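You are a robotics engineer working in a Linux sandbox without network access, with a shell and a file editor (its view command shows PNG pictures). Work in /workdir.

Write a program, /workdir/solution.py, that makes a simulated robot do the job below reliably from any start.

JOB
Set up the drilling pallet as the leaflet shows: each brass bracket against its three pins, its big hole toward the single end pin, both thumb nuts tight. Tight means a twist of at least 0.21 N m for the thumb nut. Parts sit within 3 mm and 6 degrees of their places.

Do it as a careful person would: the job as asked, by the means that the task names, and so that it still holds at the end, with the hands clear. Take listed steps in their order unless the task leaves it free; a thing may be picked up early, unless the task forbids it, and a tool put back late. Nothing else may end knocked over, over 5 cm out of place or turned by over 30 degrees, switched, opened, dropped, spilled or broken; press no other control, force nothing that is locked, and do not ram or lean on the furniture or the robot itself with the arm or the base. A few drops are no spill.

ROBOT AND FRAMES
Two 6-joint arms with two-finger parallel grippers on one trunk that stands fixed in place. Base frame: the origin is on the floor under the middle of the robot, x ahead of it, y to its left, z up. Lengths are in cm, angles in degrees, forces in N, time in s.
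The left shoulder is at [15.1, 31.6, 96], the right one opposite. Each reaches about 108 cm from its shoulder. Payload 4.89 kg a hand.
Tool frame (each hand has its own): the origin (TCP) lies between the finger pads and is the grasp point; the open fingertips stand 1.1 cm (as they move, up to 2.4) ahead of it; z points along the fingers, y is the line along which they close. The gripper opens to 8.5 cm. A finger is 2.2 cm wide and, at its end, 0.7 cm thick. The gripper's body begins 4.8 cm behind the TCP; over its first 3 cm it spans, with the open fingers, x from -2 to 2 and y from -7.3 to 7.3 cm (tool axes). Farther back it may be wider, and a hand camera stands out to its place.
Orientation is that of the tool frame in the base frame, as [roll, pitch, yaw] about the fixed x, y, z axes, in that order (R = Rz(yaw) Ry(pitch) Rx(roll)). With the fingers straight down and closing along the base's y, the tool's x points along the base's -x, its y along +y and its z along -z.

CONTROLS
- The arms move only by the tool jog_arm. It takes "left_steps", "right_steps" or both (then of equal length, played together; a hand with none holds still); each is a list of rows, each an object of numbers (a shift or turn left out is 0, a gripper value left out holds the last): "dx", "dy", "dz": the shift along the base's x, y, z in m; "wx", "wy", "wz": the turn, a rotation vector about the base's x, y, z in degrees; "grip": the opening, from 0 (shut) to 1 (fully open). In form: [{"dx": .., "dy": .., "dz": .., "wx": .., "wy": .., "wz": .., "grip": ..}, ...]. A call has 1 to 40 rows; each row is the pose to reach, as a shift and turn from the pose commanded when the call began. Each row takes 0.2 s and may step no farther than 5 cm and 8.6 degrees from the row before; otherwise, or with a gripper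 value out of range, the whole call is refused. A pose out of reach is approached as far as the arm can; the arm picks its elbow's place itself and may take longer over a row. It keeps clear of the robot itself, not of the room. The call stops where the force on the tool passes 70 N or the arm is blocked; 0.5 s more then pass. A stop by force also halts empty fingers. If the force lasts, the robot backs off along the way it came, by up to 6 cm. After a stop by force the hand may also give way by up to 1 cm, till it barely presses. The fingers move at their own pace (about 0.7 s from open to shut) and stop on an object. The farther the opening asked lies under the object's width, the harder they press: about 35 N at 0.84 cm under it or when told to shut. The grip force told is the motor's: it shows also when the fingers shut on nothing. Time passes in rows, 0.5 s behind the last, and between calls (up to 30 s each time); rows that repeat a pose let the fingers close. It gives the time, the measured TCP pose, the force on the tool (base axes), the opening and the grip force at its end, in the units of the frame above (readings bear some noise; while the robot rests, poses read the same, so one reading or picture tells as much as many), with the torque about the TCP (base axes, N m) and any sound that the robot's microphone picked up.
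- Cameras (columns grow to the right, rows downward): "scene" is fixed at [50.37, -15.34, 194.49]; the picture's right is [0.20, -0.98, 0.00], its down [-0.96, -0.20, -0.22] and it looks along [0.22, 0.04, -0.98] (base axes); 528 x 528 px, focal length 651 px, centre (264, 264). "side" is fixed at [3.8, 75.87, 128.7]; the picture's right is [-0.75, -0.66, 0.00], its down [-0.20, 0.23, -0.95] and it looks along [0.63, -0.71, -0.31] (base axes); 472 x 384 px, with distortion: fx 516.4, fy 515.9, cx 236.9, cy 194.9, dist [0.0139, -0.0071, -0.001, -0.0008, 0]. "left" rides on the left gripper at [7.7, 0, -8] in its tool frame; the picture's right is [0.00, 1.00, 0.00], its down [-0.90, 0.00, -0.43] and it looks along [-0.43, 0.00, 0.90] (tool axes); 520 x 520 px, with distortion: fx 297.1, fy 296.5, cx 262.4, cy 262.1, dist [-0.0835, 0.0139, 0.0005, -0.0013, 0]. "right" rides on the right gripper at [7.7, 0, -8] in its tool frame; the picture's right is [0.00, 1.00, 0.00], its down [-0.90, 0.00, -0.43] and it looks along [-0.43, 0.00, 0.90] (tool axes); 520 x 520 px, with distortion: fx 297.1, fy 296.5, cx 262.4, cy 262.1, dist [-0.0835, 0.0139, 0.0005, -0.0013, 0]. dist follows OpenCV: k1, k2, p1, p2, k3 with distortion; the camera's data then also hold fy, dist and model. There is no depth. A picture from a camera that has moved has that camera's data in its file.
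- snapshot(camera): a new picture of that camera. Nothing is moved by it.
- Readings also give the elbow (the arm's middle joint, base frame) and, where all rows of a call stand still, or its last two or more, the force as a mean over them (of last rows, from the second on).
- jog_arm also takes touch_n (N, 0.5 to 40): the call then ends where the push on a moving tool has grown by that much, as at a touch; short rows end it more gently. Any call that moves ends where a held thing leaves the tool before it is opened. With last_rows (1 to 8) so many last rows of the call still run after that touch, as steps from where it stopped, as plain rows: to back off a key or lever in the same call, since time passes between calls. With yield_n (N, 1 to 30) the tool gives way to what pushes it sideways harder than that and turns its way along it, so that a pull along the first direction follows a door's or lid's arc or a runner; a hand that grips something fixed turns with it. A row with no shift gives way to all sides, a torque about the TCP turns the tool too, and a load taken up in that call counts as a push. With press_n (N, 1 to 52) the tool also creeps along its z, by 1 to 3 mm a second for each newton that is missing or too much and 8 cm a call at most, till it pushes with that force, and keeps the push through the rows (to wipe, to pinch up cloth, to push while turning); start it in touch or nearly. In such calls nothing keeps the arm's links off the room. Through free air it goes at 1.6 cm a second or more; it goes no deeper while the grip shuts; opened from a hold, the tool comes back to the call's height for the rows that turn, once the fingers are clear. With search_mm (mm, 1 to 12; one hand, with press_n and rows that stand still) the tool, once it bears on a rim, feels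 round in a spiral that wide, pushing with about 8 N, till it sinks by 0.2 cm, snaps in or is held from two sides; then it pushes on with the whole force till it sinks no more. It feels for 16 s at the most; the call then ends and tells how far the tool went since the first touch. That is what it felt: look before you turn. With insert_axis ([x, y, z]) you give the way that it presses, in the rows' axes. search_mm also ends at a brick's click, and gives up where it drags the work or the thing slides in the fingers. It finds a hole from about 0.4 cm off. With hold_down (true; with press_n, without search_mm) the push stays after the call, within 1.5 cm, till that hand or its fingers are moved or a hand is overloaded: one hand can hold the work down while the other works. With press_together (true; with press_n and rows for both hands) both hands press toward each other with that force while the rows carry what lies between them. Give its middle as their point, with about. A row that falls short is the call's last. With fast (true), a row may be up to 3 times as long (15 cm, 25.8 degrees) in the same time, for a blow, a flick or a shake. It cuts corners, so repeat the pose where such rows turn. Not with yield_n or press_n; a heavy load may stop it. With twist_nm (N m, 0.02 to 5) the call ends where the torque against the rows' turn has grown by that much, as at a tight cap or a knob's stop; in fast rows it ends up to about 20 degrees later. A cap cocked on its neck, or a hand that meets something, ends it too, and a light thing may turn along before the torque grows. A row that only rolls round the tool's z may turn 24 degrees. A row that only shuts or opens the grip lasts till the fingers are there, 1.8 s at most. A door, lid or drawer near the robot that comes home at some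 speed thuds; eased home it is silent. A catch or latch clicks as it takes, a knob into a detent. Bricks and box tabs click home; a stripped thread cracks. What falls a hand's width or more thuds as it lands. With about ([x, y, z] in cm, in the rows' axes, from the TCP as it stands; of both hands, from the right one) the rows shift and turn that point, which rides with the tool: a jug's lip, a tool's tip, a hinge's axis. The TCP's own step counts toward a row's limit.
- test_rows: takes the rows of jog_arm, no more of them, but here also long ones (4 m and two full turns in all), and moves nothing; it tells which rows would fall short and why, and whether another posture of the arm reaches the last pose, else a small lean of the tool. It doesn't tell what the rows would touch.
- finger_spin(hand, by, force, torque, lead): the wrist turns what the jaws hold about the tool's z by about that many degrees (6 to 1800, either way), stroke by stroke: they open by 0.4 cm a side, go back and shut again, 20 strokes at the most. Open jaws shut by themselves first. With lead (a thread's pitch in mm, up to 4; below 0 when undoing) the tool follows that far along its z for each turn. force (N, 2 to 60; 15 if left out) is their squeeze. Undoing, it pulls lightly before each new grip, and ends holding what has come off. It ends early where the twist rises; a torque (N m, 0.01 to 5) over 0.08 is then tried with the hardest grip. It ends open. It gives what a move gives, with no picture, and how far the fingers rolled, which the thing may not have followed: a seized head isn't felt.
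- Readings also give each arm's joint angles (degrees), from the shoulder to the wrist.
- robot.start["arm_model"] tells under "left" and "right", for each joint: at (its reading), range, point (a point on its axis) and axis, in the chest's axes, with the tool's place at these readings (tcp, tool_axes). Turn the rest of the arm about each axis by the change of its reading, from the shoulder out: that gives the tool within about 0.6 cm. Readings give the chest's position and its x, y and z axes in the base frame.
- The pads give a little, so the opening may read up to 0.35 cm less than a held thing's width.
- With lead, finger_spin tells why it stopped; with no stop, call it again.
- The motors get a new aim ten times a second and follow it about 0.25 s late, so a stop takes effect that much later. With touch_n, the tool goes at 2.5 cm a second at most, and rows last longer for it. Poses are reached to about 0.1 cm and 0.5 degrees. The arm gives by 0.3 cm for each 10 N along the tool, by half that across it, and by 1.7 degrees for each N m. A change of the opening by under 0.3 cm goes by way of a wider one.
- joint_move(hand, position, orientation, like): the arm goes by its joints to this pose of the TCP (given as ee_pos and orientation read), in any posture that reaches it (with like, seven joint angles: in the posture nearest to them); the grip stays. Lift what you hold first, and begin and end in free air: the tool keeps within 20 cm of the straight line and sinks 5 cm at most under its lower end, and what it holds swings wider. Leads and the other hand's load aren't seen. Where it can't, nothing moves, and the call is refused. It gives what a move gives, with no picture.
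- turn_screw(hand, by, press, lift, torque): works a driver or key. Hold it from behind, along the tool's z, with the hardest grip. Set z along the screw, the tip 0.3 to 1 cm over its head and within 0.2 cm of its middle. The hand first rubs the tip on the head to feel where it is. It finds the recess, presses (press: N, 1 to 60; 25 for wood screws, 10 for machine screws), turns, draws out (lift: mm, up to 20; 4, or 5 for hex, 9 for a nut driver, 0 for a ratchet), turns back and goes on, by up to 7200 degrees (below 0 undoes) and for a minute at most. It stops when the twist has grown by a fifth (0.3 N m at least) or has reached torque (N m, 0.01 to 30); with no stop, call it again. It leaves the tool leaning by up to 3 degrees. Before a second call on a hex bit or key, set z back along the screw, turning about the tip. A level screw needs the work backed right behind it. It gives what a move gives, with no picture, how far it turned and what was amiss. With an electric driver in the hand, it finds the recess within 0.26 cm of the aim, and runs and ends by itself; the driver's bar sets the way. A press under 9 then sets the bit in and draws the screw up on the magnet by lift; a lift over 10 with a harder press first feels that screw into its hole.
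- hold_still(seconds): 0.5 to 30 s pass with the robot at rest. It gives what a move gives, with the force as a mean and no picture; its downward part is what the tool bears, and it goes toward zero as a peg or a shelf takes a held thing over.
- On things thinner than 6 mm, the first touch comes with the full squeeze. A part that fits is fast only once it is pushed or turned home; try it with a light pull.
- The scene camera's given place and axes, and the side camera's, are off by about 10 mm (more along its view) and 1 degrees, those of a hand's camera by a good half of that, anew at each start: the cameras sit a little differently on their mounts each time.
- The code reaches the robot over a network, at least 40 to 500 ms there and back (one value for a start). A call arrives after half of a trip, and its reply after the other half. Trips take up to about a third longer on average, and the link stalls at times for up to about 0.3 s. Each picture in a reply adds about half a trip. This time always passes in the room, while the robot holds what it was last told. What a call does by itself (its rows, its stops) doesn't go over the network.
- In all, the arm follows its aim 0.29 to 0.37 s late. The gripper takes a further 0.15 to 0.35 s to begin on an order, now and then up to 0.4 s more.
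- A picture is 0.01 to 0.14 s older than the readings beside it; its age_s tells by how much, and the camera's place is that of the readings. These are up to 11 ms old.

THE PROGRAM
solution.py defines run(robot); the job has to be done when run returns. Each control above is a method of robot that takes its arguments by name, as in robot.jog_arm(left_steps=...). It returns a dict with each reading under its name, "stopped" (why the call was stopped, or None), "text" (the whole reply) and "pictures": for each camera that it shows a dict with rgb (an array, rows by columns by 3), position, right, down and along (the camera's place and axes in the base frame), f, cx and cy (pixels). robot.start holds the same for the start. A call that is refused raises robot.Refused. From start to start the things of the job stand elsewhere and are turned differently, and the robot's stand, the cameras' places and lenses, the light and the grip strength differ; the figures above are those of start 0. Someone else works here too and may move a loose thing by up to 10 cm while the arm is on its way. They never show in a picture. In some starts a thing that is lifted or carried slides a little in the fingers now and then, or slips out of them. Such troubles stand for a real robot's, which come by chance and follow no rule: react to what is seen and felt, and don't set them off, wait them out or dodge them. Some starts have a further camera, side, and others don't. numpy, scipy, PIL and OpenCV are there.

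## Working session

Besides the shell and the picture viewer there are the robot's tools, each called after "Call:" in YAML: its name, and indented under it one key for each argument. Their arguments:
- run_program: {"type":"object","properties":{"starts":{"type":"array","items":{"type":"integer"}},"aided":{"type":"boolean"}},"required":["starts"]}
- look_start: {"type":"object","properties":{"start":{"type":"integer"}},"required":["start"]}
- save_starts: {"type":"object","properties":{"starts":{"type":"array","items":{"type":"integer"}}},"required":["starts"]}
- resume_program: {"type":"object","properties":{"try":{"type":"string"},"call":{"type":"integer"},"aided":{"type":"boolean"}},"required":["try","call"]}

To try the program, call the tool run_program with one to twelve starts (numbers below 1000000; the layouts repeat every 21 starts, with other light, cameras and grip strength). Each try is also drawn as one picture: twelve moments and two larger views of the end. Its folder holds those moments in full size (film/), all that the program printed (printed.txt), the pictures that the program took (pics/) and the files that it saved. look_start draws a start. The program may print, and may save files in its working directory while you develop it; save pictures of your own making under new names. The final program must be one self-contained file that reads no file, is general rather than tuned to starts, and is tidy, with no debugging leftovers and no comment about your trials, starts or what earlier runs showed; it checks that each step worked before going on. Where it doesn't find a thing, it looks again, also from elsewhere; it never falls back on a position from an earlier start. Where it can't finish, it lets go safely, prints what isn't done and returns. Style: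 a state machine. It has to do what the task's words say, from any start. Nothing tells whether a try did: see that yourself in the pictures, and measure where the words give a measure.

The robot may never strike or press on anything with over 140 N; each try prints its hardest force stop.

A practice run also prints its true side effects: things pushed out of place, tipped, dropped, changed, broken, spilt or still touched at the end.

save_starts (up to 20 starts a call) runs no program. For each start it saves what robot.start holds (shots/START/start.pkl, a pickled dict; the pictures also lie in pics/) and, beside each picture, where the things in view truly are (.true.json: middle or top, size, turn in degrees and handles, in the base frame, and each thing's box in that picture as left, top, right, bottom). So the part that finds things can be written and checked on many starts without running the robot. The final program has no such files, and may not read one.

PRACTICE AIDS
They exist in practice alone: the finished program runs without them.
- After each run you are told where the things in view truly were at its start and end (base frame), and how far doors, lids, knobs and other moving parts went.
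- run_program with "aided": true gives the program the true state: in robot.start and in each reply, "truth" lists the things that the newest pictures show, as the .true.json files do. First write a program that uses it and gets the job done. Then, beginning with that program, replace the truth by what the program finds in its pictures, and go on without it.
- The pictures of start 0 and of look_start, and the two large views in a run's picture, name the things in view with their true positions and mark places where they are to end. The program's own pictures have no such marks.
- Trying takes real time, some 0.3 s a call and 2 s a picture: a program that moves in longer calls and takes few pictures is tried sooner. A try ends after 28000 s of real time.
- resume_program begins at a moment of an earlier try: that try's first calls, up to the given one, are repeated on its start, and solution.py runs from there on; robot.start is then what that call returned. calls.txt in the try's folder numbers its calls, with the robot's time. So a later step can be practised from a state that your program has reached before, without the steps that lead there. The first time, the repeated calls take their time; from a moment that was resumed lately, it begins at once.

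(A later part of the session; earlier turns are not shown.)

```bash
cd /workdir; cat src/c_arm.py src/d_plan.py
```

```text
# ---------------------------------------------------------------- the hand and the room it needs

FULL_OPENING = 8.5
PAD_HALF, PAD_LENGTH = 1.1, 3.75
DOWN = turn(180 * Y)


def tip_ahead(opening):
    """How far the fingertips stand ahead of the TCP; they swing forward as they shut."""
    return np.sqrt(5.75 ** 2 - (opening / 2 - 0.57) ** 2) - 3.3


@lru_cache(maxsize=None)
def hand(narrow, wide):
    """The fingers, knuckles and body in the tool frame, as the opening goes from narrow to wide."""
    tip, inner, outer = tip_ahead(narrow), narrow / 2, wide / 2
    fingers = [box(both(half), (s * inner, s * (outer + thick)), (tip - 4.0, tip - short))
               for s in (1, -1) for half, thick, short in ((PAD_HALF, 0.75, 0), (0.75, 1.3, 0.65))]
    knuckles = [box(both(half), (s * (inner + near), s * min(outer + far, 7.5)), (tip - back, tip - front))
                for s in (1, -1) for half, near, far, front, back in (
                    (1.35, 0.4, 3.1, 4.0, 5.5), (1.95, 0, 1.3, 3.9, 7.0),
                    (1.35, -inner / 2, 3.9, 5.5, 7.0), (1.95, -inner, 5.3, 7.0, 11.0))]
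    body = [box(both(3.0), both(3.8), (-9, -4.8)), box((-5.3, 4.5), both(4.5), (-30, -8.5)),
            box((4.5, 10.3), both(1.6), (-12, -7.8))]
    return Shape("black", fingers, pitch=0.45), Shape("black", knuckles, pitch=0.8), Shape("black", body, pitch=2.2)


class Relief:
    """A height map of the bench with what stands on it, as (shape, pose) pairs."""
    PITCH = 0.1
    HALF = np.array([45, 70])

    def __init__(self, centre, level, things):
        self.level, self.low = level, centre[:2] - self.HALF
        self.size = (2 * self.HALF / self.PITCH).astype(int)
        self.maps = {0: np.full(self.size, level, np.float32)}
        for shape, pose in things:
            for solid in shape.solids:
                self.add(solid, pose)

    def cells(self, points):
        return np.round((points[..., :2] - self.low) / self.PITCH).astype(int).clip(0, self.size - 1)

    def add(self, solid, pose):
        cells = self.cells(placed(pose, solid.corners))
        low, high = cells.min(0), cells.max(0)
        planes = solid.planes @ inv(pose)
        beyond = (self.low + lattice(low, high, 1) * self.PITCH) @ planes[:, :2].T + planes[:, 3]
        up = planes[:, 2] >= 0
        top = (-beyond[..., up] / (planes[up, 2] + 1e-9)).min(-1)
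        foot = (-beyond[..., ~up] / (planes[~up, 2] - 1e-9)).max(-1)
        patch = self.maps[0][low[0]:high[0] + 1, low[1]:high[1] + 1]
        np.maximum(patch, top, out=patch, where=top > foot, casting="unsafe")

    def heights(self, points, margin=0):
        """The greatest height within the margin round each point."""
        reach = round(margin / self.PITCH)
        if reach not in self.maps:
            self.maps[reach] = cv2.dilate(self.maps[0], disc(reach))
        cells = self.cells(points)
        return self.maps[reach][cells[..., 0], cells[..., 1]]

    def room(self, poses, points, margin):
        """How far a body made of these points could sink from each pose."""
        rooms = [np.zeros(0)]
        for first in range(0, len(poses), 500):
            some = poses[first:first + 500]
            there = points @ some[:, :3, :3].transpose(0, 2, 1) + some[:, None, :3, 3]
            rooms.append((there[..., 2] - self.heights(there, margin)).min(1))
        return np.concatenate(rooms)

    def hand_room(self, poses, narrow, wide, margin=0.1):
        """How far the hand could sink from each pose of the tool."""
        fingers, knuckles, body = hand(round(narrow, 1), round(min(wide, FULL_OPENING), 1))
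        return np.minimum.reduce([self.room(poses, fingers.skin, margin),
                                  self.room(poses, knuckles.skin, margin) - 0.2,
                                  self.room(poses, body.skin, 1.5) - 0.7])


# ---------------------------------------------------------------- the arms

HAND_LENGTH, WRIST_LINK, SIDE_OFFSET, FULL_STRETCH = 24.2, 9.97, 13.33, 81.2
WRIST_ROLL = 173
WRIST_HEIGHT, WRIST_RADIUS = 12, 4.5
CARRY_HEIGHT = 1.8
TOUCH = 6
PRESS_DOWN = {"press_n": 8, "insert_axis": [0, 0, -1]}
THREAD_PITCH_MM = 1.25


class Trouble(Exception):
    """A step did not work."""


class Arm:
    def __init__(self, robot, side):
        self.robot, self.side = robot, side
        self.inward = 1 if side == "right" else -1
        self.shoulder = np.add(robot.start["chest position"], robot.start["arm_model"][side]["point"][0])
        self.home = shift(42, -46 * self.inward, 100) @ DOWN
        self.bias = np.zeros(3)
        self.reply = robot.start
        self.mount = inv(self.pose) @ told_pose(robot.start["pictures"][side])
        self.calibrated = False

    def reading(self, name):
        return self.reply[f"{self.side}_{name}"]

    @property
    def pose(self):
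        pose = shift(*(self.bias + self.reading("ee_pos")))
        pose[:3, :3] = Rotation.from_euler("xyz", self.reading("orientation"), degrees=True).as_matrix()
        return pose

    @property
    def opening(self):
        return self.reading("opening")

    def wrist(self, places, directions):
        """For places of the TCP and directions of the fingers: the way from the shoulder to the
        end of the forearm, and the direction of the link that follows it."""
        centre = places - HAND_LENGTH * directions - self.shoulder
        offset = self.inward * SIDE_OFFSET
        swing = np.radians(heading(centre)) - np.arcsin((offset / norm(centre[..., :2], axis=-1)).clip(-1, 1))
        across = np.stack([-np.sin(swing), np.cos(swing), 0 * swing], -1)
        link = unit(np.cross(directions, across))
        return centre - WRIST_LINK * link - offset * across, link

    def roll(self, poses):
        """The angle of the last joint."""
        link = self.wrist(poses[..., :3, 3], poses[..., :3, 2])[1]
        return -heading(np.einsum("...i,...ij->...j", -link, poses[..., :3, :3]))

    def strain(self, poses, relief, lift=0.0):
        """How awkward each pose is, with a lift from it; infinite where it is out of reach or
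        the wrist has no room."""
        places, directions = poses[:, :3, 3], poses[:, :3, 2]
        (low, link), (high, _) = (self.wrist(places + rise * Z, directions) for rise in (0, lift))
        spare = FULL_STRETCH - np.maximum(norm(low, axis=1), norm(high, axis=1))
        roll = abs(self.roll(poses)) / WRIST_ROLL
        forearm, knee = self.shoulder + low, places - HAND_LENGTH * directions - WRIST_LINK * link
        underside = np.array([knee + along * link + WRIST_RADIUS * directions for along in (-4, 0, 5)]
                             + [knee + share * (forearm - knee) - WRIST_RADIUS * Z for share in (0.4, 0.8, 1.2)])
        possible = ((spare > 0) & (roll < 1) & (forearm[:, 2] > relief.level + WRIST_HEIGHT)
                    & (underside[..., 2] > relief.heights(underside, 3) + 0.5).all(0))
        return np.where(possible, 0.5 * roll ** 2 + 0.5 * ramp(spare, 2, 0) + ramp(roll, 0.95, 1), np.inf)

    def jog(self, poses, opening=None, **options):
        """Leads the tool through the poses. Tells whether something stopped it."""
        start, rows = self.pose, []
        for pose in rows_along([start, poses[0]], 4.8, 8.4)[:-1] + list(poses):
            change = np.r_[(pose - start)[:3, 3] / 100, turn_of(pose @ inv(start))].round(6)
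            rows.append(dict(zip(("dx", "dy", "dz", "wx", "wy", "wz"), change.tolist())))
            if opening is not None:
                rows[-1]["grip"] = float(np.clip(opening / FULL_OPENING, 0, 1))
        self.reply = self.robot.jog_arm(**{f"{self.side}_steps": rows}, **options)
        return self.reply["stopped"] is not None

    def grip(self, opening):
        self.jog([self.pose], opening)

    def slide(self, way, step=2.0, **options):
        """Moves straight without turning. Tells whether something stopped it."""
        shares = steps(0, 1, max(step / max(norm(way), step), 1 / 38))[1:]
        return self.jog([shift(*(share * way)) @ self.pose for share in [*shares, 1]], **options)

    def sink(self, target):
        """Lines up over the target and goes down to it, ready to stop at a touch."""
        height = max((self.pose - target)[2, 3], 0.1)
        rises = steps(0, height, max(0.5, height / 30))[::-1]
        return self.jog([shift(z=rise) @ target for rise in [*rises, 0]], touch_n=TOUCH)

    def line(self, target):
        """Closely spaced poses up to the target, the way round that the last joint allows."""
        ends = np.array([self.pose, target])
        rolls = self.roll(ends)
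        length = max(norm((ends[1] - ends[0])[:3, 3]), 20 * norm((ends[1] - ends[0])[:3, 2]), np.ptp(rolls) / 4, 1)
        share = steps(0, 1, 0.5 / length)
        blend = np.c_[1 - share, share]
        directions, places = unit(blend @ ends[:, :3, 2]), blend @ ends[:, :3, 3]
        places[:, :2] += HAND_LENGTH * (directions - blend @ ends[:, :3, 2])[:, :2]
        link = self.wrist(places, directions)[1]
        across = Rotation.from_rotvec(directions * (blend @ rolls)[:, None], degrees=True).apply(-link)
        poses = np.tile(np.eye(4), (len(share), 1, 1))
        poses[:, :3] = np.stack([across, np.cross(directions, across), directions, places], -1)
        return poses

    def travel(self, target, relief, opening=None, load=None):
        """Goes to the target, over whatever is in the way. The load is given by points in the
        tool frame."""
        path = self.line(target)
        openings = sorted([self.opening, self.opening if opening is None else opening])
        room = relief.hand_room(path, *openings, margin=1.5)
        if load is not None:
            room = np.minimum(room, relief.room(path, load, 1.5))
        need = ndimage.maximum_filter1d(path[:, 2, 3] - room + (3.0 if load is None else CARRY_HEIGHT), 9)
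        need = np.maximum(need, path[:, 2, 3])
        need = np.minimum(np.maximum.accumulate(need), np.maximum.accumulate(need[::-1])[::-1])
        index = np.arange(len(need))
        path[:, 2, 3] = (need - 0.6 * abs(index - index[:, None])).max(1)
        legs = [rows_along(leg, 4.5 if load is None else 3.0)
                for leg in ([self.pose, path[0]], path, [path[-1], target])]
        rows = [pose for leg in legs if leg for pose in leg + leg[-1:]]
        for first in range(0, len(rows), 38):
            if self.jog(rows[first:first + 38], opening):
                raise Trouble(f"the {self.side} arm was {self.reply['stopped'].split(';')[0]}")
        if norm((self.pose - target)[:3, 3]) > 0.8 or norm(turn_of(target @ inv(self.pose))) > 3:
            raise Trouble(f"the {self.side} arm fell short")

    def settle(self, target, point=(0, 0, 0), slack=0.05, sag=0.3):
        """Makes up for small errors until a point of the tool is over its place at the target."""
        for _ in range(5):
            pose = self.pose
            turned = norm(turn_of(target @ inv(pose))) > 0.6
            error = placed(target, point) - placed(pose, point)
            if not turned and norm(error[:2]) < slack and abs(error[2]) < sag:
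                return
            goal = target if turned else shift(*error) @ pose
            self.jog(rows_along([pose, goal], 1.5) + [goal])

    def spin(self, angle, torque):
        """Screws on what is between the fingers. Tells whether the twist rose to the torque."""
        self.reply = self.robot.finger_spin(hand=self.side, by=angle, force=20, torque=torque,
                                            lead=float(np.copysign(THREAD_PITCH_MM, angle)))
        return "rose to the torque" in (self.reply["stopped"] or "")

    def look(self):
        view = View(self.robot.snapshot(camera=self.side)["pictures"][self.side])
        view.pose = self.pose @ self.mount
        fingers, knuckles, body = hand(*[round(self.opening, 1)] * 2)
        solids = fingers.solids + knuckles.solids + body.solids[:1]
        view.hidden[:] = view.silhouette([placed(self.pose, solid.corners) for solid in solids], 3)
        return view


def rows_along(path, step, angle=8.0):
    """Evenly spaced poses along a path, no farther apart than a row may go."""
    path = np.array(path)
    turns = Rotation.from_matrix(path[:, :3, :3])
    angles = np.degrees((turns[1:] * turns[:-1].inv()).magnitude())
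    lengths = norm(np.diff(path[:, :3, 3], axis=0), axis=1)
    total = np.r_[0, np.cumsum(np.maximum(lengths / step, angles / angle) + 1e-9)]
    marks = steps(0, total[-1], 1)[1:]
    if total[-1] < 0.01:
        return []
    rows = np.tile(np.eye(4), (len(marks), 1, 1))
    rows[:, :3, :3] = Slerp(total, turns)(marks).as_matrix()
    rows[:, :3, 3] = np.column_stack([np.interp(marks, total, values) for values in path[:, :3, 3].T])
    return list(rows)


# ---------------------------------------------------------------- planning a carry

STEEPEST = 60
HOVER = 5.0
SET_DOWN_COST = 5.0
OPEN_TO_TAKE, OPEN_TO_LEAVE = 0.8, 0.4


def fingertip_places(shape, faces, attitude):
    """Where the fingertips may lie to pinch these faces, and how poor a hold each place gives."""
    low, high = np.array([faces.xs, (0, 0), faces.zs]).T
    across, along = attitude[:3, 0], attitude[:3, 2]
    corners = np.array([(x, 0, z + 0.1) for x in steps(np.floor(low[0]) - 2, np.ceil(high[0]) + 2, 0.125)
                        for z in steps(np.floor(low[2]) - 2, np.ceil(high[2]), 0.25 if shape.radius > 2.5 else 0.125)])
    tips = corners + PAD_HALF * abs(across) * (-np.sign(along[0].round(6)), 0, 1)

    def covered(points, half, back, front):
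        u, v = (points @ axis - (tips @ axis)[:, None] for axis in (across, along))
        return (abs(u) < half) & (v > back) & (v < front)

    squares = lattice(low + (0.05, 0, 0.05), high - (0.05, 0, 0.05), 0.1).reshape(-1, 3)
    touched = covered(squares, PAD_HALF, 1 - PAD_LENGTH, 0)
    area = np.maximum(touched.sum(1), 1)
    centres = touched @ squares / area[:, None]
    skin, middle = (placed(inv(faces.frame), points) for points in (shape.skin, shape.middle))
    wider = skin[abs(skin[:, 1]) > faces.width / 2 + 0.05]
    scant = min(40, 0.6 * len(squares))
    good = ((area >= 0.6 * scant) & ~covered(skin[::5], 2.2, -20, -4.2).any(1)
            & ~covered(wider, PAD_HALF + 0.2, -20, 0.2).any(1))
    costs = (faces.cost + np.maximum(min(len(squares), 120) / area - 1, 0) + 0.4 * norm(centres - middle, axis=1)
             + abs((centres - tips) @ across) + 0.3 * abs((tips - centres) @ along - 0.8) + 5 * (area < scant))
    return tips[good], costs[good]


@lru_cache(maxsize=None)
def grasps(kind):
    """The ways to hold a part: poses of the tool in its frame, the widths held, and their costs."""
    poses, widths, costs = [], [], []
    for faces in kind.faces:
        known = np.zeros((0, 3, 3))
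        for pitch, spin in product(sorted(np.r_[-165:-60:15, -60:60:5, 60:181:15], key=abs), (0, 180)):
            attitude = turn(pitch * Y) @ DOWN @ turn(spin * Z)
            if np.all(norm(known - (faces.frame @ attitude)[:3, :3], axis=(1, 2)) > 0.01):
                known = np.vstack([known, (kind.twins @ faces.frame @ attitude)[:, :3, :3]])
                for tip, cost in zip(*fingertip_places(kind.shape, faces, attitude)):
                    poses.append(faces.frame @ shift(*tip) @ attitude @ shift(z=-tip_ahead(faces.width)))
                    widths.append(faces.width)
                    costs.append(cost)
    return np.array(poses), np.array(widths), np.array(costs)


class Access:
    """What it costs one arm to use each grasp on a part in a given pose."""

    def __init__(self, arm, relief, kind, pose, gap=OPEN_TO_TAKE, steepest=STEEPEST, failed=()):
        self.relief, self.gap = relief, gap
        self.grasps, self.widths, _ = grasps(kind)
        self.twins = pose @ kind.twins
        leans = slant(-np.einsum("kij,gj->gki", self.twins[:, :3, :3], self.grasps[:, :3, 2]))
        grasp, twin = np.nonzero(leans < steepest + 0.1)
        tools = self.twins[twin] @ self.grasps[grasp]
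        tips = tools[:, 2, 3] + tools[:, 2, 2] * tip_ahead(self.widths[grasp]) - PAD_HALF * abs(tools[:, 2, 0])
        keep = (abs(tools[:, 2, 1]) < 0.6) & (tips > relief.level)
        grasp, twin, tools = grasp[keep], twin[keep], tools[keep]
        self.costs = np.full(leans.shape, np.inf)
        self.costs[grasp, twin] = (arm.strain(tools, relief, HOVER) + (leans[grasp, twin] / 30) ** 2
                                   + leans[grasp, twin] / 100 + 8 * abs(tools[:, 2, 1]))
        for tool in failed:
            self.costs[grasp, twin] += 3 * ramp(norm((tools - tool) * (1, 1, 1, 0.3), axis=(1, 2)), 0.8, 0.2)
        self.checked = np.zeros(len(leans), bool)

    def check(self, numbers):
        """Adds the cost of lacking room to these grasps, and gives their costs."""
        new = numbers[~self.checked[numbers]]
        self.checked[new] = True
        for width in np.unique(self.widths[new]):
            alike = new[self.widths[new] == width]
            for margin, cost in ((0.1, np.inf), (0.3, 0.7), (0.6, 0.3)):
                row, twin = np.nonzero(np.isfinite(self.costs[alike]))
                tools = self.twins[twin] @ self.grasps[alike[row]]
                tight = self.relief.hand_room(tools, width, width + self.gap, margin) < 0.05
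                self.costs[alike[row[tight]], twin[tight]] += cost
        return self.costs[numbers].min(1)

    def twin(self, number):
        return self.twins[self.costs[number].argmin()]


@dataclass
class Carry:
    """A way to take a part from the pose start and leave it in the pose end."""
    cost: float = np.inf
    arm: Arm = None
    grasp: np.ndarray = None
    width: float = 0.0
    start: np.ndarray = None
    end: np.ndarray = None
    seats: bool = False


def cheapest(carries):
    return min(carries, key=lambda carry: carry.cost, default=Carry())


def best_carry(kind, taking, leaving, extra=0.0):
    """The best carry between two poses, whose accesses are given by arm."""
    poses, widths, costs = grasps(kind)
    best = Carry()
    for arm in [arm for arm in taking if arm in leaving]:
        take, leave = taking[arm], leaving[arm]
        bounds = extra + costs + take.costs.min(1) + leave.costs.min(1)
        order = np.argsort(bounds)
        for first in range(0, len(order), 30):
            some = order[first:first + 30]
            some = some[bounds[some] < best.cost]
            if not len(some):
                break
            totals = extra + costs[some] + leave.check(some)
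            totals[np.isfinite(totals)] += take.check(some[np.isfinite(totals)])
            if totals.min() < best.cost:
                n = some[totals.argmin()]
                best = Carry(totals.min(), arm, poses[n], widths[n], take.twin(n), leave.twin(n))
    return best


def grasping_cost(arms, relief, kind, pose):
    access = {arm: Access(arm, relief, kind, pose) for arm in arms}
    return best_carry(kind, access, access).cost


def lying_at(shape, attitude, place):
    """The pose of a shape that lies in this attitude at a place on the bench."""
    return shift(*(place + resting_height(shape, attitude) * Z)) @ attitude @ shift(*-shape.middle)


def next_carry(arms, relief, kind, pose, seat, place, failed):
    """The first carry on a part's way to its seat, or else to the free place. Where no one grasp
    serves for both ends, the way leads over the free place, to change the hand or the grasp or to
    turn the part over. Poses of the tool in which a grasp has failed are shunned."""
    def access(where, *limits, **options):
        return {arm: Access(arm, relief, kind, where, *limits, **options) for arm in arms}

    def stops_for(rests):
        return [access(lying_at(kind.shape, stance, place)) for rest in rests for stance in stances(kind, rest, 30)]

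    def onward(start, goals):
        return cheapest(best_carry(kind, start, goal, cost) for cost, goal in goals)

    start, stops = access(pose, failed=failed), []
    if seat is None:
        return onward(start, [(SET_DOWN_COST * (rest is not UPRIGHT), stop)
                              for rest in kind.rests for stop in stops_for([rest])])
    goals = [(0.0, access(shift(z=kind.drop) @ seat, OPEN_TO_LEAVE, 10 if kind is NUTS else STEEPEST))]
    best = onward(start, goals)
    if best.arm:
        best.end, best.seats = shift(z=-kind.drop) @ best.end, True
    for rests in (kind.rests[:1], kind.rests[1:], []):
        if best.cost < min([cost for cost, _ in goals], default=np.inf) + SET_DOWN_COST:
            break
        stops += stops_for(rests)
        goals = [(onward(stop, goals).cost + SET_DOWN_COST, stop) for stop in stops]
        goals = [(cost, stop) for cost, stop in goals if cost < np.inf]
        stops = [stop for stop in stops if all(stop is not goal for _, goal in goals)]
        best = cheapest([best, onward(start, goals)])
    return best


def put_down_pose(arm, relief, shape, held, place):
    """The pose in which a part, as it is held, is most easily put down at a place."""
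    attitude = attitude_of(arm.pose @ held)
    poses = np.array([lying_at(shape, turn(yaw * Z) @ attitude, place) for yaw in range(0, 360, 15)])
    tools = poses @ inv(held)
    costs = (np.minimum(arm.strain(tools, relief, HOVER), 99) + norm(tools - arm.pose, axis=(1, 2)) / 10
             + 5 * (relief.hand_room(tools, arm.opening, arm.opening + OPEN_TO_LEAVE, 0.6) < -0.5))
    return poses[costs.argmin()]


@lru_cache(maxsize=None)
def view_attitudes():
    leans = [shift()] + [turn(lean * turn(way * Z)[:3, 0]) for lean in range(10, 51, 10) for way in range(0, 360, 20)]
    return np.array([lean @ turn(yaw * Z) @ DOWN for lean in leans for yaw in range(0, 360, 20)])


def viewpoint(arm, relief, spot, distance, wish):
    """The cost and the pose of the tool at which its camera best looks at a spot. The wish
    gives costs for poses of the tool and for directions from the spot to the camera."""
    poses = shift(*spot) @ view_attitudes() @ shift(*-placed(arm.mount, distance * Z))
    toward = -(poses @ arm.mount)[:, :3, 2]
    sight = spot + toward[:, None] * steps(2.5, distance, 0.5)[:, None]
    costs = (arm.strain(poses, relief) + (slant(-poses[:, :3, 2]) / 60) ** 2 + wish(poses, toward)
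             + abs(arm.roll(poses) - arm.roll(arm.pose)) / 400
             + 3 * (relief.heights(sight, 0.6) > sight[..., 2]).any(1))
    costs[slant(toward) > 55] = np.inf
    costs[np.isfinite(costs)] += np.where(
        relief.hand_room(poses[np.isfinite(costs)], 0, FULL_OPENING, 1.5) > 2, 0, np.inf)
    return costs.min(), poses[costs.argmin()]
```

```bash
cd /workdir; cat src/e_bench.py
```

```text
# ---------------------------------------------------------------- what is known of the bench

CLUTTER_HEIGHT = 9
CERTAIN, SURE, LIKELY, POSSIBLE = 0.62, 0.5, 0.44, 0.37  # grades of a fit's score
IN_PLACE, AGAINST_PINS = 0.35, 0.25
AREA_HALF, TILE_HALF = 9, 3


def apart(shape, pose, other):
    """The farthest that a point of a shape lies from where it would be in the other pose."""
    return norm(placed(pose, shape.corners) - placed(other, shape.corners), axis=1).max()


def best_of(fits):
    return max(fits, key=lambda fit: fit.score, default=Fit(shift()))


@dataclass(eq=False)
class Part:
    kind: Kind
    pose: np.ndarray
    racked: bool = False
    can_wait: bool = False
    started: "Seat" = None  # the seat on whose stud a nut already sits

    @property
    def middle(self):
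        return placed(self.pose, self.kind.shape.middle)


def lies_flat(part, level):
    return any(rest[2, :3] @ (part.pose @ twin)[2, :3] > 0.99999
               and abs(part.middle[2] - level - resting_height(part.kind.shape, rest)) < 0.01
               for rest in part.kind.rests for twin in part.kind.twins)


@dataclass(eq=False)
class Seat:
    kind: Kind
    place: np.ndarray  # in the pallet's frame
    filled: bool = False

    def lies_on(self, other):
        return (other.kind is not PINS and self.kind is not POSTS and self.place[0, 3] * other.place[0, 3] > 0
                and LEAFLET_ORDER.index(self.kind) > LEAFLET_ORDER.index(other.kind))


@dataclass(eq=False)
class Spot:
    """Something not recognised, between an eye and an outline on the bench."""
    eye: np.ndarray
    outline: np.ndarray
    large: bool = False
    looks: int = 0

    @property
    def middle(self):
        outline = self.at(1)
        return (outline.min(0) + outline.max(0)) / 2

    @property
    def shape(self):
        """The room that it may take up."""
        return Shape("grey", [Solid(np.vstack([self.outline, self.at(CLUTTER_HEIGHT)]))])

    def at(self, height):
        return self.outline + (self.eye - self.outline) * height / (self.eye - self.outline[0])[2]

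    def places(self, height, pitch):
        outline = self.at(height)
        margin = np.array([0.7, 0.7, 0])
        return lattice(outline.min(0) - margin, outline.max(0) + margin, pitch)[:, :, 0].reshape(-1, 3)


class Bench:
    def __init__(self, pallet):
        self.pallet = pallet
        self.rack = self.leaflet = self.outline = None
        self.rack_known, self.pallet_known = False, True
        self.parts = []
        self.spots, self.clutter = [], []  # the spots still to be looked at, and the others
        self.searches = []  # still to be made for a missing part: the areas, and the score that will do
        self.seats = [Seat(kind, turn(station * Z) @ place)
                      for kind in LEAFLET_ORDER for station in (0, 180) for place in kind.seats]

    @property
    def level(self):
        return self.pallet[2, 3] - PALLET_HEIGHT

    @property
    def middle(self):
        return self.pallet[:3, 3] - PALLET_HEIGHT * Z

    @property
    def stations(self):
        return list(placed(self.pallet, [(x, 0, 0) for x in both(AREA_HALF)]))

    @property
    def open_seats(self):
        return [seat for seat in self.seats if not seat.filled]

    def things(self, *without):
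        """The shapes and poses of all known things."""
        things = [(PALLET, self.pallet), (RACK, self.rack), (PEGS, self.rack), (LEAFLET, self.leaflet)]
        things += [(seat.kind.shape, self.pallet @ seat.place)
                   for seat in self.seats if seat.filled and seat not in without]
        things += [(part.kind.shape, part.pose) for part in self.parts if part not in without]
        return [(shape, pose) for shape, pose in things if pose is not None]

    def around(self, place, *without, reach=6):
        """The things that may hide something at this place."""
        return [(shape, pose) for shape, pose in self.things(*without)
                if norm((placed(pose, shape.middle) - place)[:2]) < shape.radius + reach]

    def relief(self, *without, seats=()):
        """The heights of things as they are, or as they will be when these seats are filled."""
        unknown = [(spot.shape, shift()) for spot in self.spots + self.clutter if spot not in without]
        coming = [(seat.kind.shape, self.pallet @ seat.place) for seat in seats]
        return Relief(self.middle, self.level, self.things(*without) + unknown + coming)

    def missing(self):
        """The kinds of which more parts are needed than are known to lie anywhere."""
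        return [kind for kind in LEAFLET_ORDER
                if sum(seat.kind is kind for seat in self.open_seats) > sum(part.kind is kind for part in self.parts)]

    def inland(self, point):
        """How far a point lies inside the bench's edge."""
        return cv2.pointPolygonTest(self.outline[:, :2].astype(np.float32), point[:2].tolist(), True)

    def sits(self, seat, pose):
        bare = seat.kind is BRACKETS and not any(other.filled and other.lies_on(seat) for other in self.seats)
        gap = min(apart(seat.kind.shape, pose @ twin, self.pallet @ seat.place) for twin in seat.kind.twins)
        return gap < (AGAINST_PINS if bare else IN_PLACE)

    def note(self, kind, pose):
        """Records a part that was found."""
        part, seats = Part(kind, pose), [seat for seat in self.open_seats if seat.kind is kind]
        self.parts.append(part)
        for seat in seats:
            offset = (pose - self.pallet @ seat.place)[:3, 3]
            if kind is NUTS and norm(offset * (1, 1, 0.3)) < IN_PLACE and slant(pose[:3, 2]) < 12:
                part.started, part.can_wait = seat, True
                part.pose = shift(z=offset[2]) @ self.pallet @ seat.place
            elif kind is not BRACKETS and self.sits(seat, pose):
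                seat.filled = True
                self.parts.remove(part)
        self.clutter = [spot for spot in self.clutter
                        if spot.large or norm(spot.middle - part.middle) > kind.shape.radius + 2]

    def fitted_near(self, place):
        """The filled seats, in their order, whose parts come near a place and can be lifted off."""
        def gap(seat):
            return norm((placed(self.pallet @ seat.place, seat.kind.shape.skin) - place)[:, :2], axis=1).min()

        clamped = [np.sign(seat.place[0, 3]) for seat in self.seats if seat.filled and seat.kind is NUTS]
        near = [seat for seat in self.seats if seat.filled and np.sign(seat.place[0, 3]) not in clamped and gap(seat) < 3]
        return [seat for seat in self.seats if seat in near or seat.filled and any(map(seat.lies_on, near))]

    def vacate(self, seat):
        """Counts the part in a seat as loose again."""
        seat.filled = False
        self.parts.append(Part(seat.kind, self.pallet @ seat.place))

    # ---- the rack

    def sockets(self):
        """The kinds and poses of the parts that the rack can hold."""
        return ([(PINS, self.rack @ shift(x, y, 0.4)) for x, y in RACK_HOLES]
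                + [(WASHERS, self.rack @ shift(x, y, 2.6)) for x, y in RACK_PEGS])

    def find_rack(self, view):
        fit = found_slab(view, RACK, "blue", self.level)
        if fit.score < 0.3:
            raise Trouble("the rack is not to be seen")
        ways = [fit.pose, fit.pose @ turn(180 * Z)]
        if self.rack is None:
            rings = np.vstack([circle((x, y, 3.0), 0.8)[0] for x, y in RACK_PEGS])
            self.rack = min(ways, key=lambda way: sampled(view.grey, view.project(placed(way, rings))).mean())
        pose = min(ways, key=lambda way: norm((way - self.rack)[:3, 0]))
        if not self.rack_known or apart(RACK, pose, self.rack) > 1.0:
            self.rack, self.rack_known = pose, False
            self.parts = [part for part in self.parts if not part.racked]

    def read_rack(self, view):
        """Notes, from a close and slanting view, where the rack stands and what it holds."""
        fit = found_near([view], RACK, self.rack, 1.5, range(-4, 5, 2))
        if fit.score < 0.4:
            raise Trouble("the rack is not where it was seen")
        self.rack, self.rack_known = fit.pose, True
        for kind, pose in self.sockets():
            fit = refined([view], kind.shape, pose, 0.05 * SLIDING, self.around(pose[:3, 3]))
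            trace("socket", kind.name, fit)
            if fit.edges > 0.42 and fit.colour > 0.22:
                self.parts.append(Part(kind, fit.pose, racked=True))

    # ---- things that lie on the bench

    def survey(self, view):
        """Brings the loose things up to date from a picture of the whole bench."""
        self.leaflet = found_leaflet(view, self.middle)
        self.find_rack(view)
        odd = view.tints["bench"] < 0.5
        wood = ndimage.binary_opening(~odd, disc(0.6 * view.scale(self.middle)))
        self.outline = view.on_level(cv2.convexHull(max(blobs(wood), key=cv2.contourArea)), self.level)
        self.parts = [part for part in self.parts
                      if part.racked or odd[view.covered_by(part.kind.shape, part.pose)].mean() > 0.5]
        spots = self.unexplained(view)
        self.spots = [spot for spot in spots
                      if not spot.large and all(norm(spot.middle - old.middle) > 1 for old in self.clutter)]
        self.clutter = [spot for spot in spots if spot not in self.spots]
        grid = self.middle + lattice((-16, -32, 0), (16, 32, 0), 16).reshape(-1, 3)
        grid = [place for place in sorted(grid, key=lambda place: norm(place - self.middle)) if self.inland(place) > -4]
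        likeliest = self.stations + [placed(self.rack, RACK.middle)]
        self.searches = [(likeliest, SURE), (grid, SURE), (likeliest, POSSIBLE)]

    def unexplained(self, view):
        """The spots of a view that no known thing accounts for."""
        scale = view.scale(self.middle)
        odd = (view.tints["bench"] < 0.5) & ndimage.binary_erosion(view.silhouette([self.outline]), disc(3))
        for shape, pose in self.things() + [(kind.shape, pose) for kind, pose in self.sockets()]:
            odd &= ~view.covered_by(shape, pose, {LEAFLET: 1.2, PALLET: 0.25}.get(shape, 0.5) * scale)
        odd = ndimage.binary_opening(odd, np.ones((max(3, int(0.5 * scale)),) * 2))
        spots, cluttered = [], np.zeros_like(odd)
        for blob in sorted(blobs(ndimage.binary_dilation(odd)), key=cv2.contourArea, reverse=True):
            spot = Spot(view.eye, view.on_level(cv2.convexHull(blob), self.level))
            length = max(cv2.minAreaRect(spot.outline[:, :2].astype(np.float32))[1])
            spot.large = length > 19 or norm(spot.middle - self.middle) > 47 or cluttered[tuple(blob.T[::-1])].any()
            if spot.large:
                cluttered |= view.silhouette([spot.outline], 0.6 * scale)
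            if spot.large or cv2.contourArea(blob) > 0.7 * scale ** 2 and self.inland(spot.middle) > 0:
                spots.append(spot)
        return spots

    def guess(self, spot, views, tumbled):
        """The kind and the fit of the missing part that most likely lies flat at a spot."""
        blockers = self.around(spot.middle)
        found = [(None, Fit(shift()))]
        for kind in self.missing() if views else []:
            for rest in kind.rests if tumbled else [UPRIGHT]:
                middles = spot.places(resting_height(kind.shape, rest), search_pitch(kind.shape))
                found += [(kind, searched(views, kind.shape, stances(kind, rest, 10), middles, SLIDING, blockers)[0])]
        return max(found, key=lambda guess: guess[1].score)

    def free_place(self, part):
        """A clear place on the bench, handy for both arms, where a part can be set down."""
        relief = self.relief(part)
        clear = ndimage.distance_transform_edt(relief.maps[0] < self.level + 0.1) * relief.PITCH
        places = self.middle + lattice((-25, -35, 0), (0, 45, 0), 1.0).reshape(-1, 3)
        room = np.minimum(clear[tuple(relief.cells(places).T)], [self.inland(place) - 3 for place in places])
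        costs = (-np.minimum(room, part.kind.shape.radius + 4) + 0.08 * norm(places[:, :2] - (72, -5), axis=1)
                 + 0.02 * norm(places - part.middle, axis=1))
        return places[costs.argmin()]

    # ---- parts that have fallen on or against something

    def stray(self, kind, area, views):
        """The best fit of a part that lies anyhow in an area."""
        shape, things = kind.shape, self.around(area, reach=2 * AREA_HALF)
        views, relief = [view.without(things) for view in views], Relief(area, self.level, things)
        fits = []
        for middle, attitude in self.leads(kind, area, coarse_views(views, shape, area), relief):
            middles = middle + lattice((-0.9, -0.9, -1.2), (0.9, 0.9, 1.2), 0.15).reshape(-1, 3)
            blockers = self.around(middle)
            for fit in searched(views, shape, leanings(kind, attitude), middles, TUMBLING, blockers):
                skin = placed(fit.pose, shape.skin)
                sunk = np.any([skin[:, 2] < self.level - 0.25]
                              + [other.contains(placed(inv(pose), skin), 0.25) for other, pose in blockers], axis=0)
                if sunk.mean() < 0.08 and relief.room(fit.pose[None], shape.skin, 0.3)[0] < 0.4:
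                    fits.append(fit)
            if best_of(fits).score > 0.75:
                break
        return self.bedded(kind, best_of(fits), views, relief) if fits else Fit(shift())

    def bedded(self, kind, fit, views, relief):
        """Lays a fit that is nearly level flat on what is under it, and raises any other out of that."""
        shape, middle = kind.shape, placed(fit.pose, kind.shape.middle)
        up = min(((fit.pose @ twin)[:3, :3] @ rest[2, :3] for rest in kind.rests for twin in kind.twins), key=slant)
        attitude = turn(slant(up) * unit(np.cross(up, Z))) @ attitude_of(fit.pose)
        foot = middle[2] - resting_height(shape, attitude)
        floor = min((self.level, self.pallet[2, 3], relief.heights(middle)), key=lambda height: abs(height - foot))
        if slant(up) < 10 and abs(floor - foot) < 0.5:
            flat = refined(views, shape, lying_at(shape, attitude, np.r_[middle[:2], floor]), SLIDING, self.around(middle))
            if flat.score > 0.75 * fit.score:
                return replace(fit, pose=flat.pose)
        sunk = -relief.room(fit.pose[None], shape.skin, 0)[0]
        return replace(fit, pose=shift(z=sunk * (0 < sunk < 0.3)) @ fit.pose)

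    def leads(self, kind, area, views, relief):
        """The likeliest places and attitudes of a part in an area, roughly."""
        found, half = [], np.array([TILE_HALF, TILE_HALF, 1.0])
        for tile in area + lattice(-2 * half, 2 * half, 2 * TILE_HALF)[:, :, 0].reshape(-1, 3):
            middles = lattice(tile - half, tile + half, 0.2).reshape(-1, 3)
            highest = relief.heights(middles, kind.shape.radius / 2) + 1.7
            if self.leaflet is not None:
                highest[LEAFLET.contains(placed(inv(self.leaflet), middles) * (1, 1, 0) + 0.1 * Z, 0)] = 0
            for height in np.arange(self.level + 1.1, min(highest.max() + 1, self.level + 10), 2.1):
                slab = middles + (height - tile[2]) * Z
                for rest in kind.rests:
                    attitudes = stances(kind, rest, 15)
                    scores = matches(views, kind.shape, attitudes, slab) * (slab[:, 2] < highest)
                    row, column = np.unravel_index(scores.argmax(), scores.shape)
                    found.append((scores.max(), slab[column], attitudes[row]))
        leads = []
        for _, middle, attitude in sorted(found, key=lambda lead: -lead[0]):
            if all(norm(middle - place) + norm(attitude - other) > 1.2 for place, other in leads):
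                leads.append((middle, attitude))
        return leads[:8]
```

```bash
cd /workdir; sed -n 1,270p src/f_job.py
```

```text
# ---------------------------------------------------------------- the job

USUAL_BENCH_HEIGHT = 75
TIGHT, PROOF = 0.36, 0.27  # N m: the twist that the nuts are given, and the one that they must then stand
MOST_TROUBLES = 8  # in a row, with no seat filled between them
MOST_SPINS = 6


class Job:
    """Each state is a method that does one step, checks it, and returns the next state."""

    def __init__(self, robot):
        self.robot = robot
        self.arms = [Arm(robot, "right"), Arm(robot, "left")]
        self.bench = self.scene_pose = None
        self.views = []
        self.part = self.seat = self.carry = None
        self.held = None  # the pose of the part in the tool's frame
        self.failed = []  # the poses of the tool in which a grasp did not work
        self.troubles = self.spins = 0

    # ---- helpers

    def overview(self):
        view = View(self.robot.snapshot(camera="scene")["pictures"]["scene"])
        if self.scene_pose is not None:
            view.pose = self.scene_pose
        return view

    def park(self, arm):
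        if norm((arm.pose - arm.home)[:3, 3]) > 1:
            relief = self.bench.relief() if self.bench else Relief(arm.home[:3, 3], USUAL_BENCH_HEIGHT, [])
            arm.travel(arm.home, relief)

    def use(self, arm):
        """Makes way for an arm to work."""
        for other in self.arms:
            if other is not arm:
                self.park(other)
        self.arm = arm
        if not arm.calibrated:
            self.calibrate(arm)

    def calibrate(self, arm):
        """Looks at the pallet's bushes from several sides, to learn how the hand's camera sits
        and where the pallet is."""
        bench, shots = self.bench, []
        relief, pallet = bench.relief(), bench.pallet

        def wish(poses, toward):
            if not shots:
                return slant(toward) / 30
            gaps = [norm((poses - tool)[:, :3, :3] * (1, 0, 2.5), axis=(1, 2)) for _, tool, _ in shots]
            return -1.5 * np.min(gaps, axis=0) + ramp(slant(toward), 40, 55)

        for distance in (36, 26, 26, 26, 26):
            arm.travel(viewpoint(arm, relief, pallet[:3, 3], distance, wish)[1], relief, FULL_OPENING)
            view = arm.look()
            bushes = bush_pixels(view, pallet, 2.5 if shots else 7)
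            if len(bushes) >= (1 if shots else 4):
                shots.append((view, arm.pose, bushes))
                arm.mount, pallet, _ = adjusted(shots, arm.mount, pallet)
        shots = [(view, tool, bush_pixels(view, pallet, 1) or bushes) for view, tool, bushes in shots]
        if len(shots) < 4:
            raise Trouble("the pallet's bushes are not to be seen")
        arm.mount, pallet, error = adjusted(shots, arm.mount, pallet)
        trace("calibrated", arm.side, [len(s[2]) for s in shots], error, pallet)
        if error > 0.5:
            raise Trouble("the views of the pallet disagree")
        if any(other.calibrated for other in self.arms):
            arm.bias = (bench.pallet - pallet)[:3, 3]
        else:
            bench.pallet = pallet
        for view, tool, _ in shots:
            view.pose = shift(*arm.bias) @ tool @ arm.mount
            self.views.append(view)
        arm.calibrated = True

    def look_at(self, place, distance, wish, without=None):
        """Takes a close view of a place with the hand that is best able to, if either is."""
        relief = self.bench.relief(without)
        choices = {arm: viewpoint(arm, relief, place, distance, wish) for arm in self.arms}
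        arm = min(self.arms, key=lambda arm: choices[arm][0] + (arm is not self.arm))
        if np.isinf(choices[arm][0]):
            return []
        self.use(arm)
        arm.travel(choices[arm][1], self.bench.relief(), FULL_OPENING)
        self.views = self.views[-11:] + [arm.look()]
        return self.views[-1:]

    def look_again(self, place, views, distance=23, without=None):
        """Takes a view of a place from another side than the given views."""
        def wish(poses, toward):
            likeness = [toward @ unit(view.eye - place) for view in views]
            return abs(slant(toward) - 28) / 15 + 6 * np.max(likeness, axis=0) if views else slant(toward) / 15

        return self.look_at(place, distance, wish, without)

    def views_of(self, place, half):
        """The nearest of the recent views that show a place and its surroundings."""
        points = place + lattice((-half, -half, -1), (half, half, 2), 3).reshape(-1, 3)
        good = [view for view in self.views if view.shows(view.project(points)).mean() > 0.9
                and slant(unit(view.eye - place)) < 55 and norm(view.eye - place) < 42]
        return sorted(good, key=lambda view: norm(view.eye - place))[:3]

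    def views_round(self, area):
        """Close views of an area from above and from two sides."""
        views = [view for view in self.views if norm(placed(view.pose, 25 * Z) - area) < 3][:3]
        for _ in range(3 - len(views)):
            views += self.look_again(area, views, 25)
        return views

    def can_wait(self, part):
        """Whether a part may lie where it is until its turn: not if it has fallen on something,
        nor if the parts that go on the pallet before it would bar the way to it."""
        bench = self.bench
        if not (part.can_wait or part.racked) and lies_flat(part, bench.level):
            before = list(takewhile(lambda seat: seat.kind is not part.kind, bench.open_seats))
            now, later = (grasping_cost(self.arms, bench.relief(part, seats=seats), part.kind, part.pose)
                          for seats in ([], before))
            part.can_wait = later <= now + SET_DOWN_COST
        return part.can_wait or part.racked

    def plan(self, part, seat):
        """Plans the next carry of a part toward a seat. Tells whether there is one."""
        bench = self.bench
        self.part, self.seat, self.spins = part, seat, 0
        self.carry = next_carry(self.arms, bench.relief(part), part.kind, part.pose,
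                                seat and bench.pallet @ seat.place, bench.free_place(part), self.failed)
        trace("CARRY", part.kind, self.carry.cost, part.pose, *([self.carry.arm.side, self.carry.seats, self.carry.width, self.carry.end, "tool", self.carry.start @ self.carry.grasp, self.carry.end @ self.carry.grasp] if self.carry.arm else []))
        return self.carry.arm is not None

    def holding(self):
        return self.held is not None and abs(self.arm.opening - self.carry.width) < 0.4

    def height(self):
        """How far the held part is above where it is to be left, unless it has slid."""
        return (self.arm.pose @ self.held - self.carry.end)[2, 3]

    def guided(self):
        """Whether the held part is stopped to both sides, as it is in a hole."""
        arm = self.arm
        middle = arm.pose
        stopped = all(arm.slide(way * middle[:3, 1], 0.08, touch_n=3) for way in (0.4, -0.6))
        arm.jog([middle] * 2)
        return stopped

    def seat_fit(self, seat, views, rises=(0,)):
        """How a part is seen to lie in or near a seat, or at one of these heights over it."""
        pose = self.bench.pallet @ seat.place
        blockers = self.bench.around(pose[:3, 3], seat)
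        return best_of(found_near(views, seat.kind.shape, shift(z=rise) @ pose, 0.3, blockers=blockers)
                       for rise in rises if views)

    def lift(self, height):
        """Raises the held part gently, and leaves it if it is stuck."""
        if self.arm.slide(height * Z, 0.4, touch_n=2 * TOUCH):
            stuck = self.holding()
            self.let_go()
            raise Trouble(f"the {self.part.kind.name} {'is stuck' if stuck else 'slipped'}")

    def let_go(self):
        self.arm.grip(self.arm.opening + OPEN_TO_LEAVE)
        self.held = None
        self.arm.slide(HOVER * Z)

    # ---- states: finding things

    def find_pallet(self):
        for arm in self.arms:
            self.park(arm)
            arm.calibrated, arm.bias = False, np.zeros(3)
        view = self.overview()
        fit = found_slab(view, PALLET, "white", USUAL_BENCH_HEIGHT + PALLET_HEIGHT)
        if fit.score < 0.3:
            raise Trouble("the pallet is not to be seen")
        self.bench = Bench(fit.pose)
        self.bench.survey(view)
        for arm in self.arms:
            self.use(arm)
        view.pose = self.scene_pose = aligned(view, fit.pose, self.bench.pallet)
        self.bench.clutter = []
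        self.bench.survey(view)
        return self.take_stock

    def survey(self):
        for arm in self.arms:
            self.park(arm)
        self.views = []
        self.bench.survey(self.overview())
        return self.take_stock

    def take_stock(self):
        """Decides what has yet to be looked at before the next part can be moved."""
        bench = self.bench
        if not bench.rack_known:
            return self.read_rack
        if bench.missing() and bench.spots:
            return self.identify
        bench.clutter, bench.spots = bench.clutter + bench.spots, []
        if not bench.pallet_known:
            return self.inspect
        return self.search if bench.missing() and bench.searches else self.choose

    def read_rack(self):
        bench = self.bench
        views = self.look_at(placed(bench.rack, RACK.middle), 25,
                             lambda poses, toward: abs(slant(toward) - 30) / 5 + 5 * abs(toward @ bench.rack[:3, 0]))
        if not views:
            raise Trouble("the rack is out of reach")
        bench.read_rack(views[0])
        return self.take_stock

    def identify(self):
        """Finds out what lies at one of the spots, from as many sides as that takes."""
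        bench = self.bench
        spot = min(bench.spots, key=lambda spot: (-spot.looks, norm(spot.middle - bench.middle)))
        views = self.views_of(spot.middle, 3)
        tumbled = self.part is not None or spot.looks > 1
        kind, fit = bench.guess(spot, views if len(views) > tumbled else [], tumbled)
        sure = fit.score > (CERTAIN if tumbled else SURE)
        if sure and kind is BRACKETS:
            other = refined(views, BRACKET, fit.pose @ turn(180 * Z), SLIDING, bench.around(spot.middle))
            fit, other = sorted([fit, other], key=lambda way: -way.holes)
            sure = fit.holes > other.holes + 0.25
        trace("spot", spot.middle, len(views), kind, fit)
        if sure:
            bench.spots.remove(spot)
            bench.note(kind, fit.pose)
        elif spot.looks == 3:
            bench.spots.remove(spot)
            bench.clutter.append(spot)
            bench.searches[0][0].insert(0, spot.middle)
        elif kind is BRACKETS and fit.score > CERTAIN:
            self.look_at(spot.middle, 22, lambda poses, toward: 6 * ramp(abs(toward @ fit.pose[:3, 1]), 0.65, 0), spot)
        else:
            self.look_again(spot.middle, views, 22 if views else 28, spot)
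        spot.looks += 1
        return self.take_stock

    def inspect(self):
        """Looks whether a part has fallen into its seat, or a bracket has been knocked from its own."""
        bench = self.bench
        due = [seat for seat in bench.open_seats if seat.kind is bench.open_seats[0].kind]
        for station, seat in product(bench.stations, bench.seats):
            if norm(station - (bench.pallet @ seat.place)[:3, 3]) > AREA_HALF:
                continue
            if seat in due and seat.kind in bench.missing():
                views = self.views_round(station)
                fit = self.seat_fit(seat, views[1:], steps(0, NUTS.entry * (seat.kind is NUTS), 0.25))
                trace("inspected", seat.kind, fit, apart(seat.kind.shape, fit.pose, bench.pallet @ seat.place))
                if fit.score > LIKELY:
                    bench.note(seat.kind, fit.pose)
            elif seat.kind is BRACKETS and seat.filled:
                fit = self.seat_fit(seat, self.views_round(station))
                trace("inspected", seat.kind, fit, apart(seat.kind.shape, fit.pose, bench.pallet @ seat.place))
                if fit.edges < POSSIBLE or not bench.sits(seat, fit.pose):
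                    for upper in bench.fitted_near(station):
                        if upper.lies_on(seat):
                            bench.vacate(upper)
                    seat.filled = seat not in bench.fitted_near(station)
        bench.pallet_known = True
        return self.take_stock

    def search(self):
        """Searches some areas for a missing part, however it may lie."""
        bench, kind, best = self.bench, None, Fit(shift())
        areas, enough = bench.searches[0]
        for area in areas:
```

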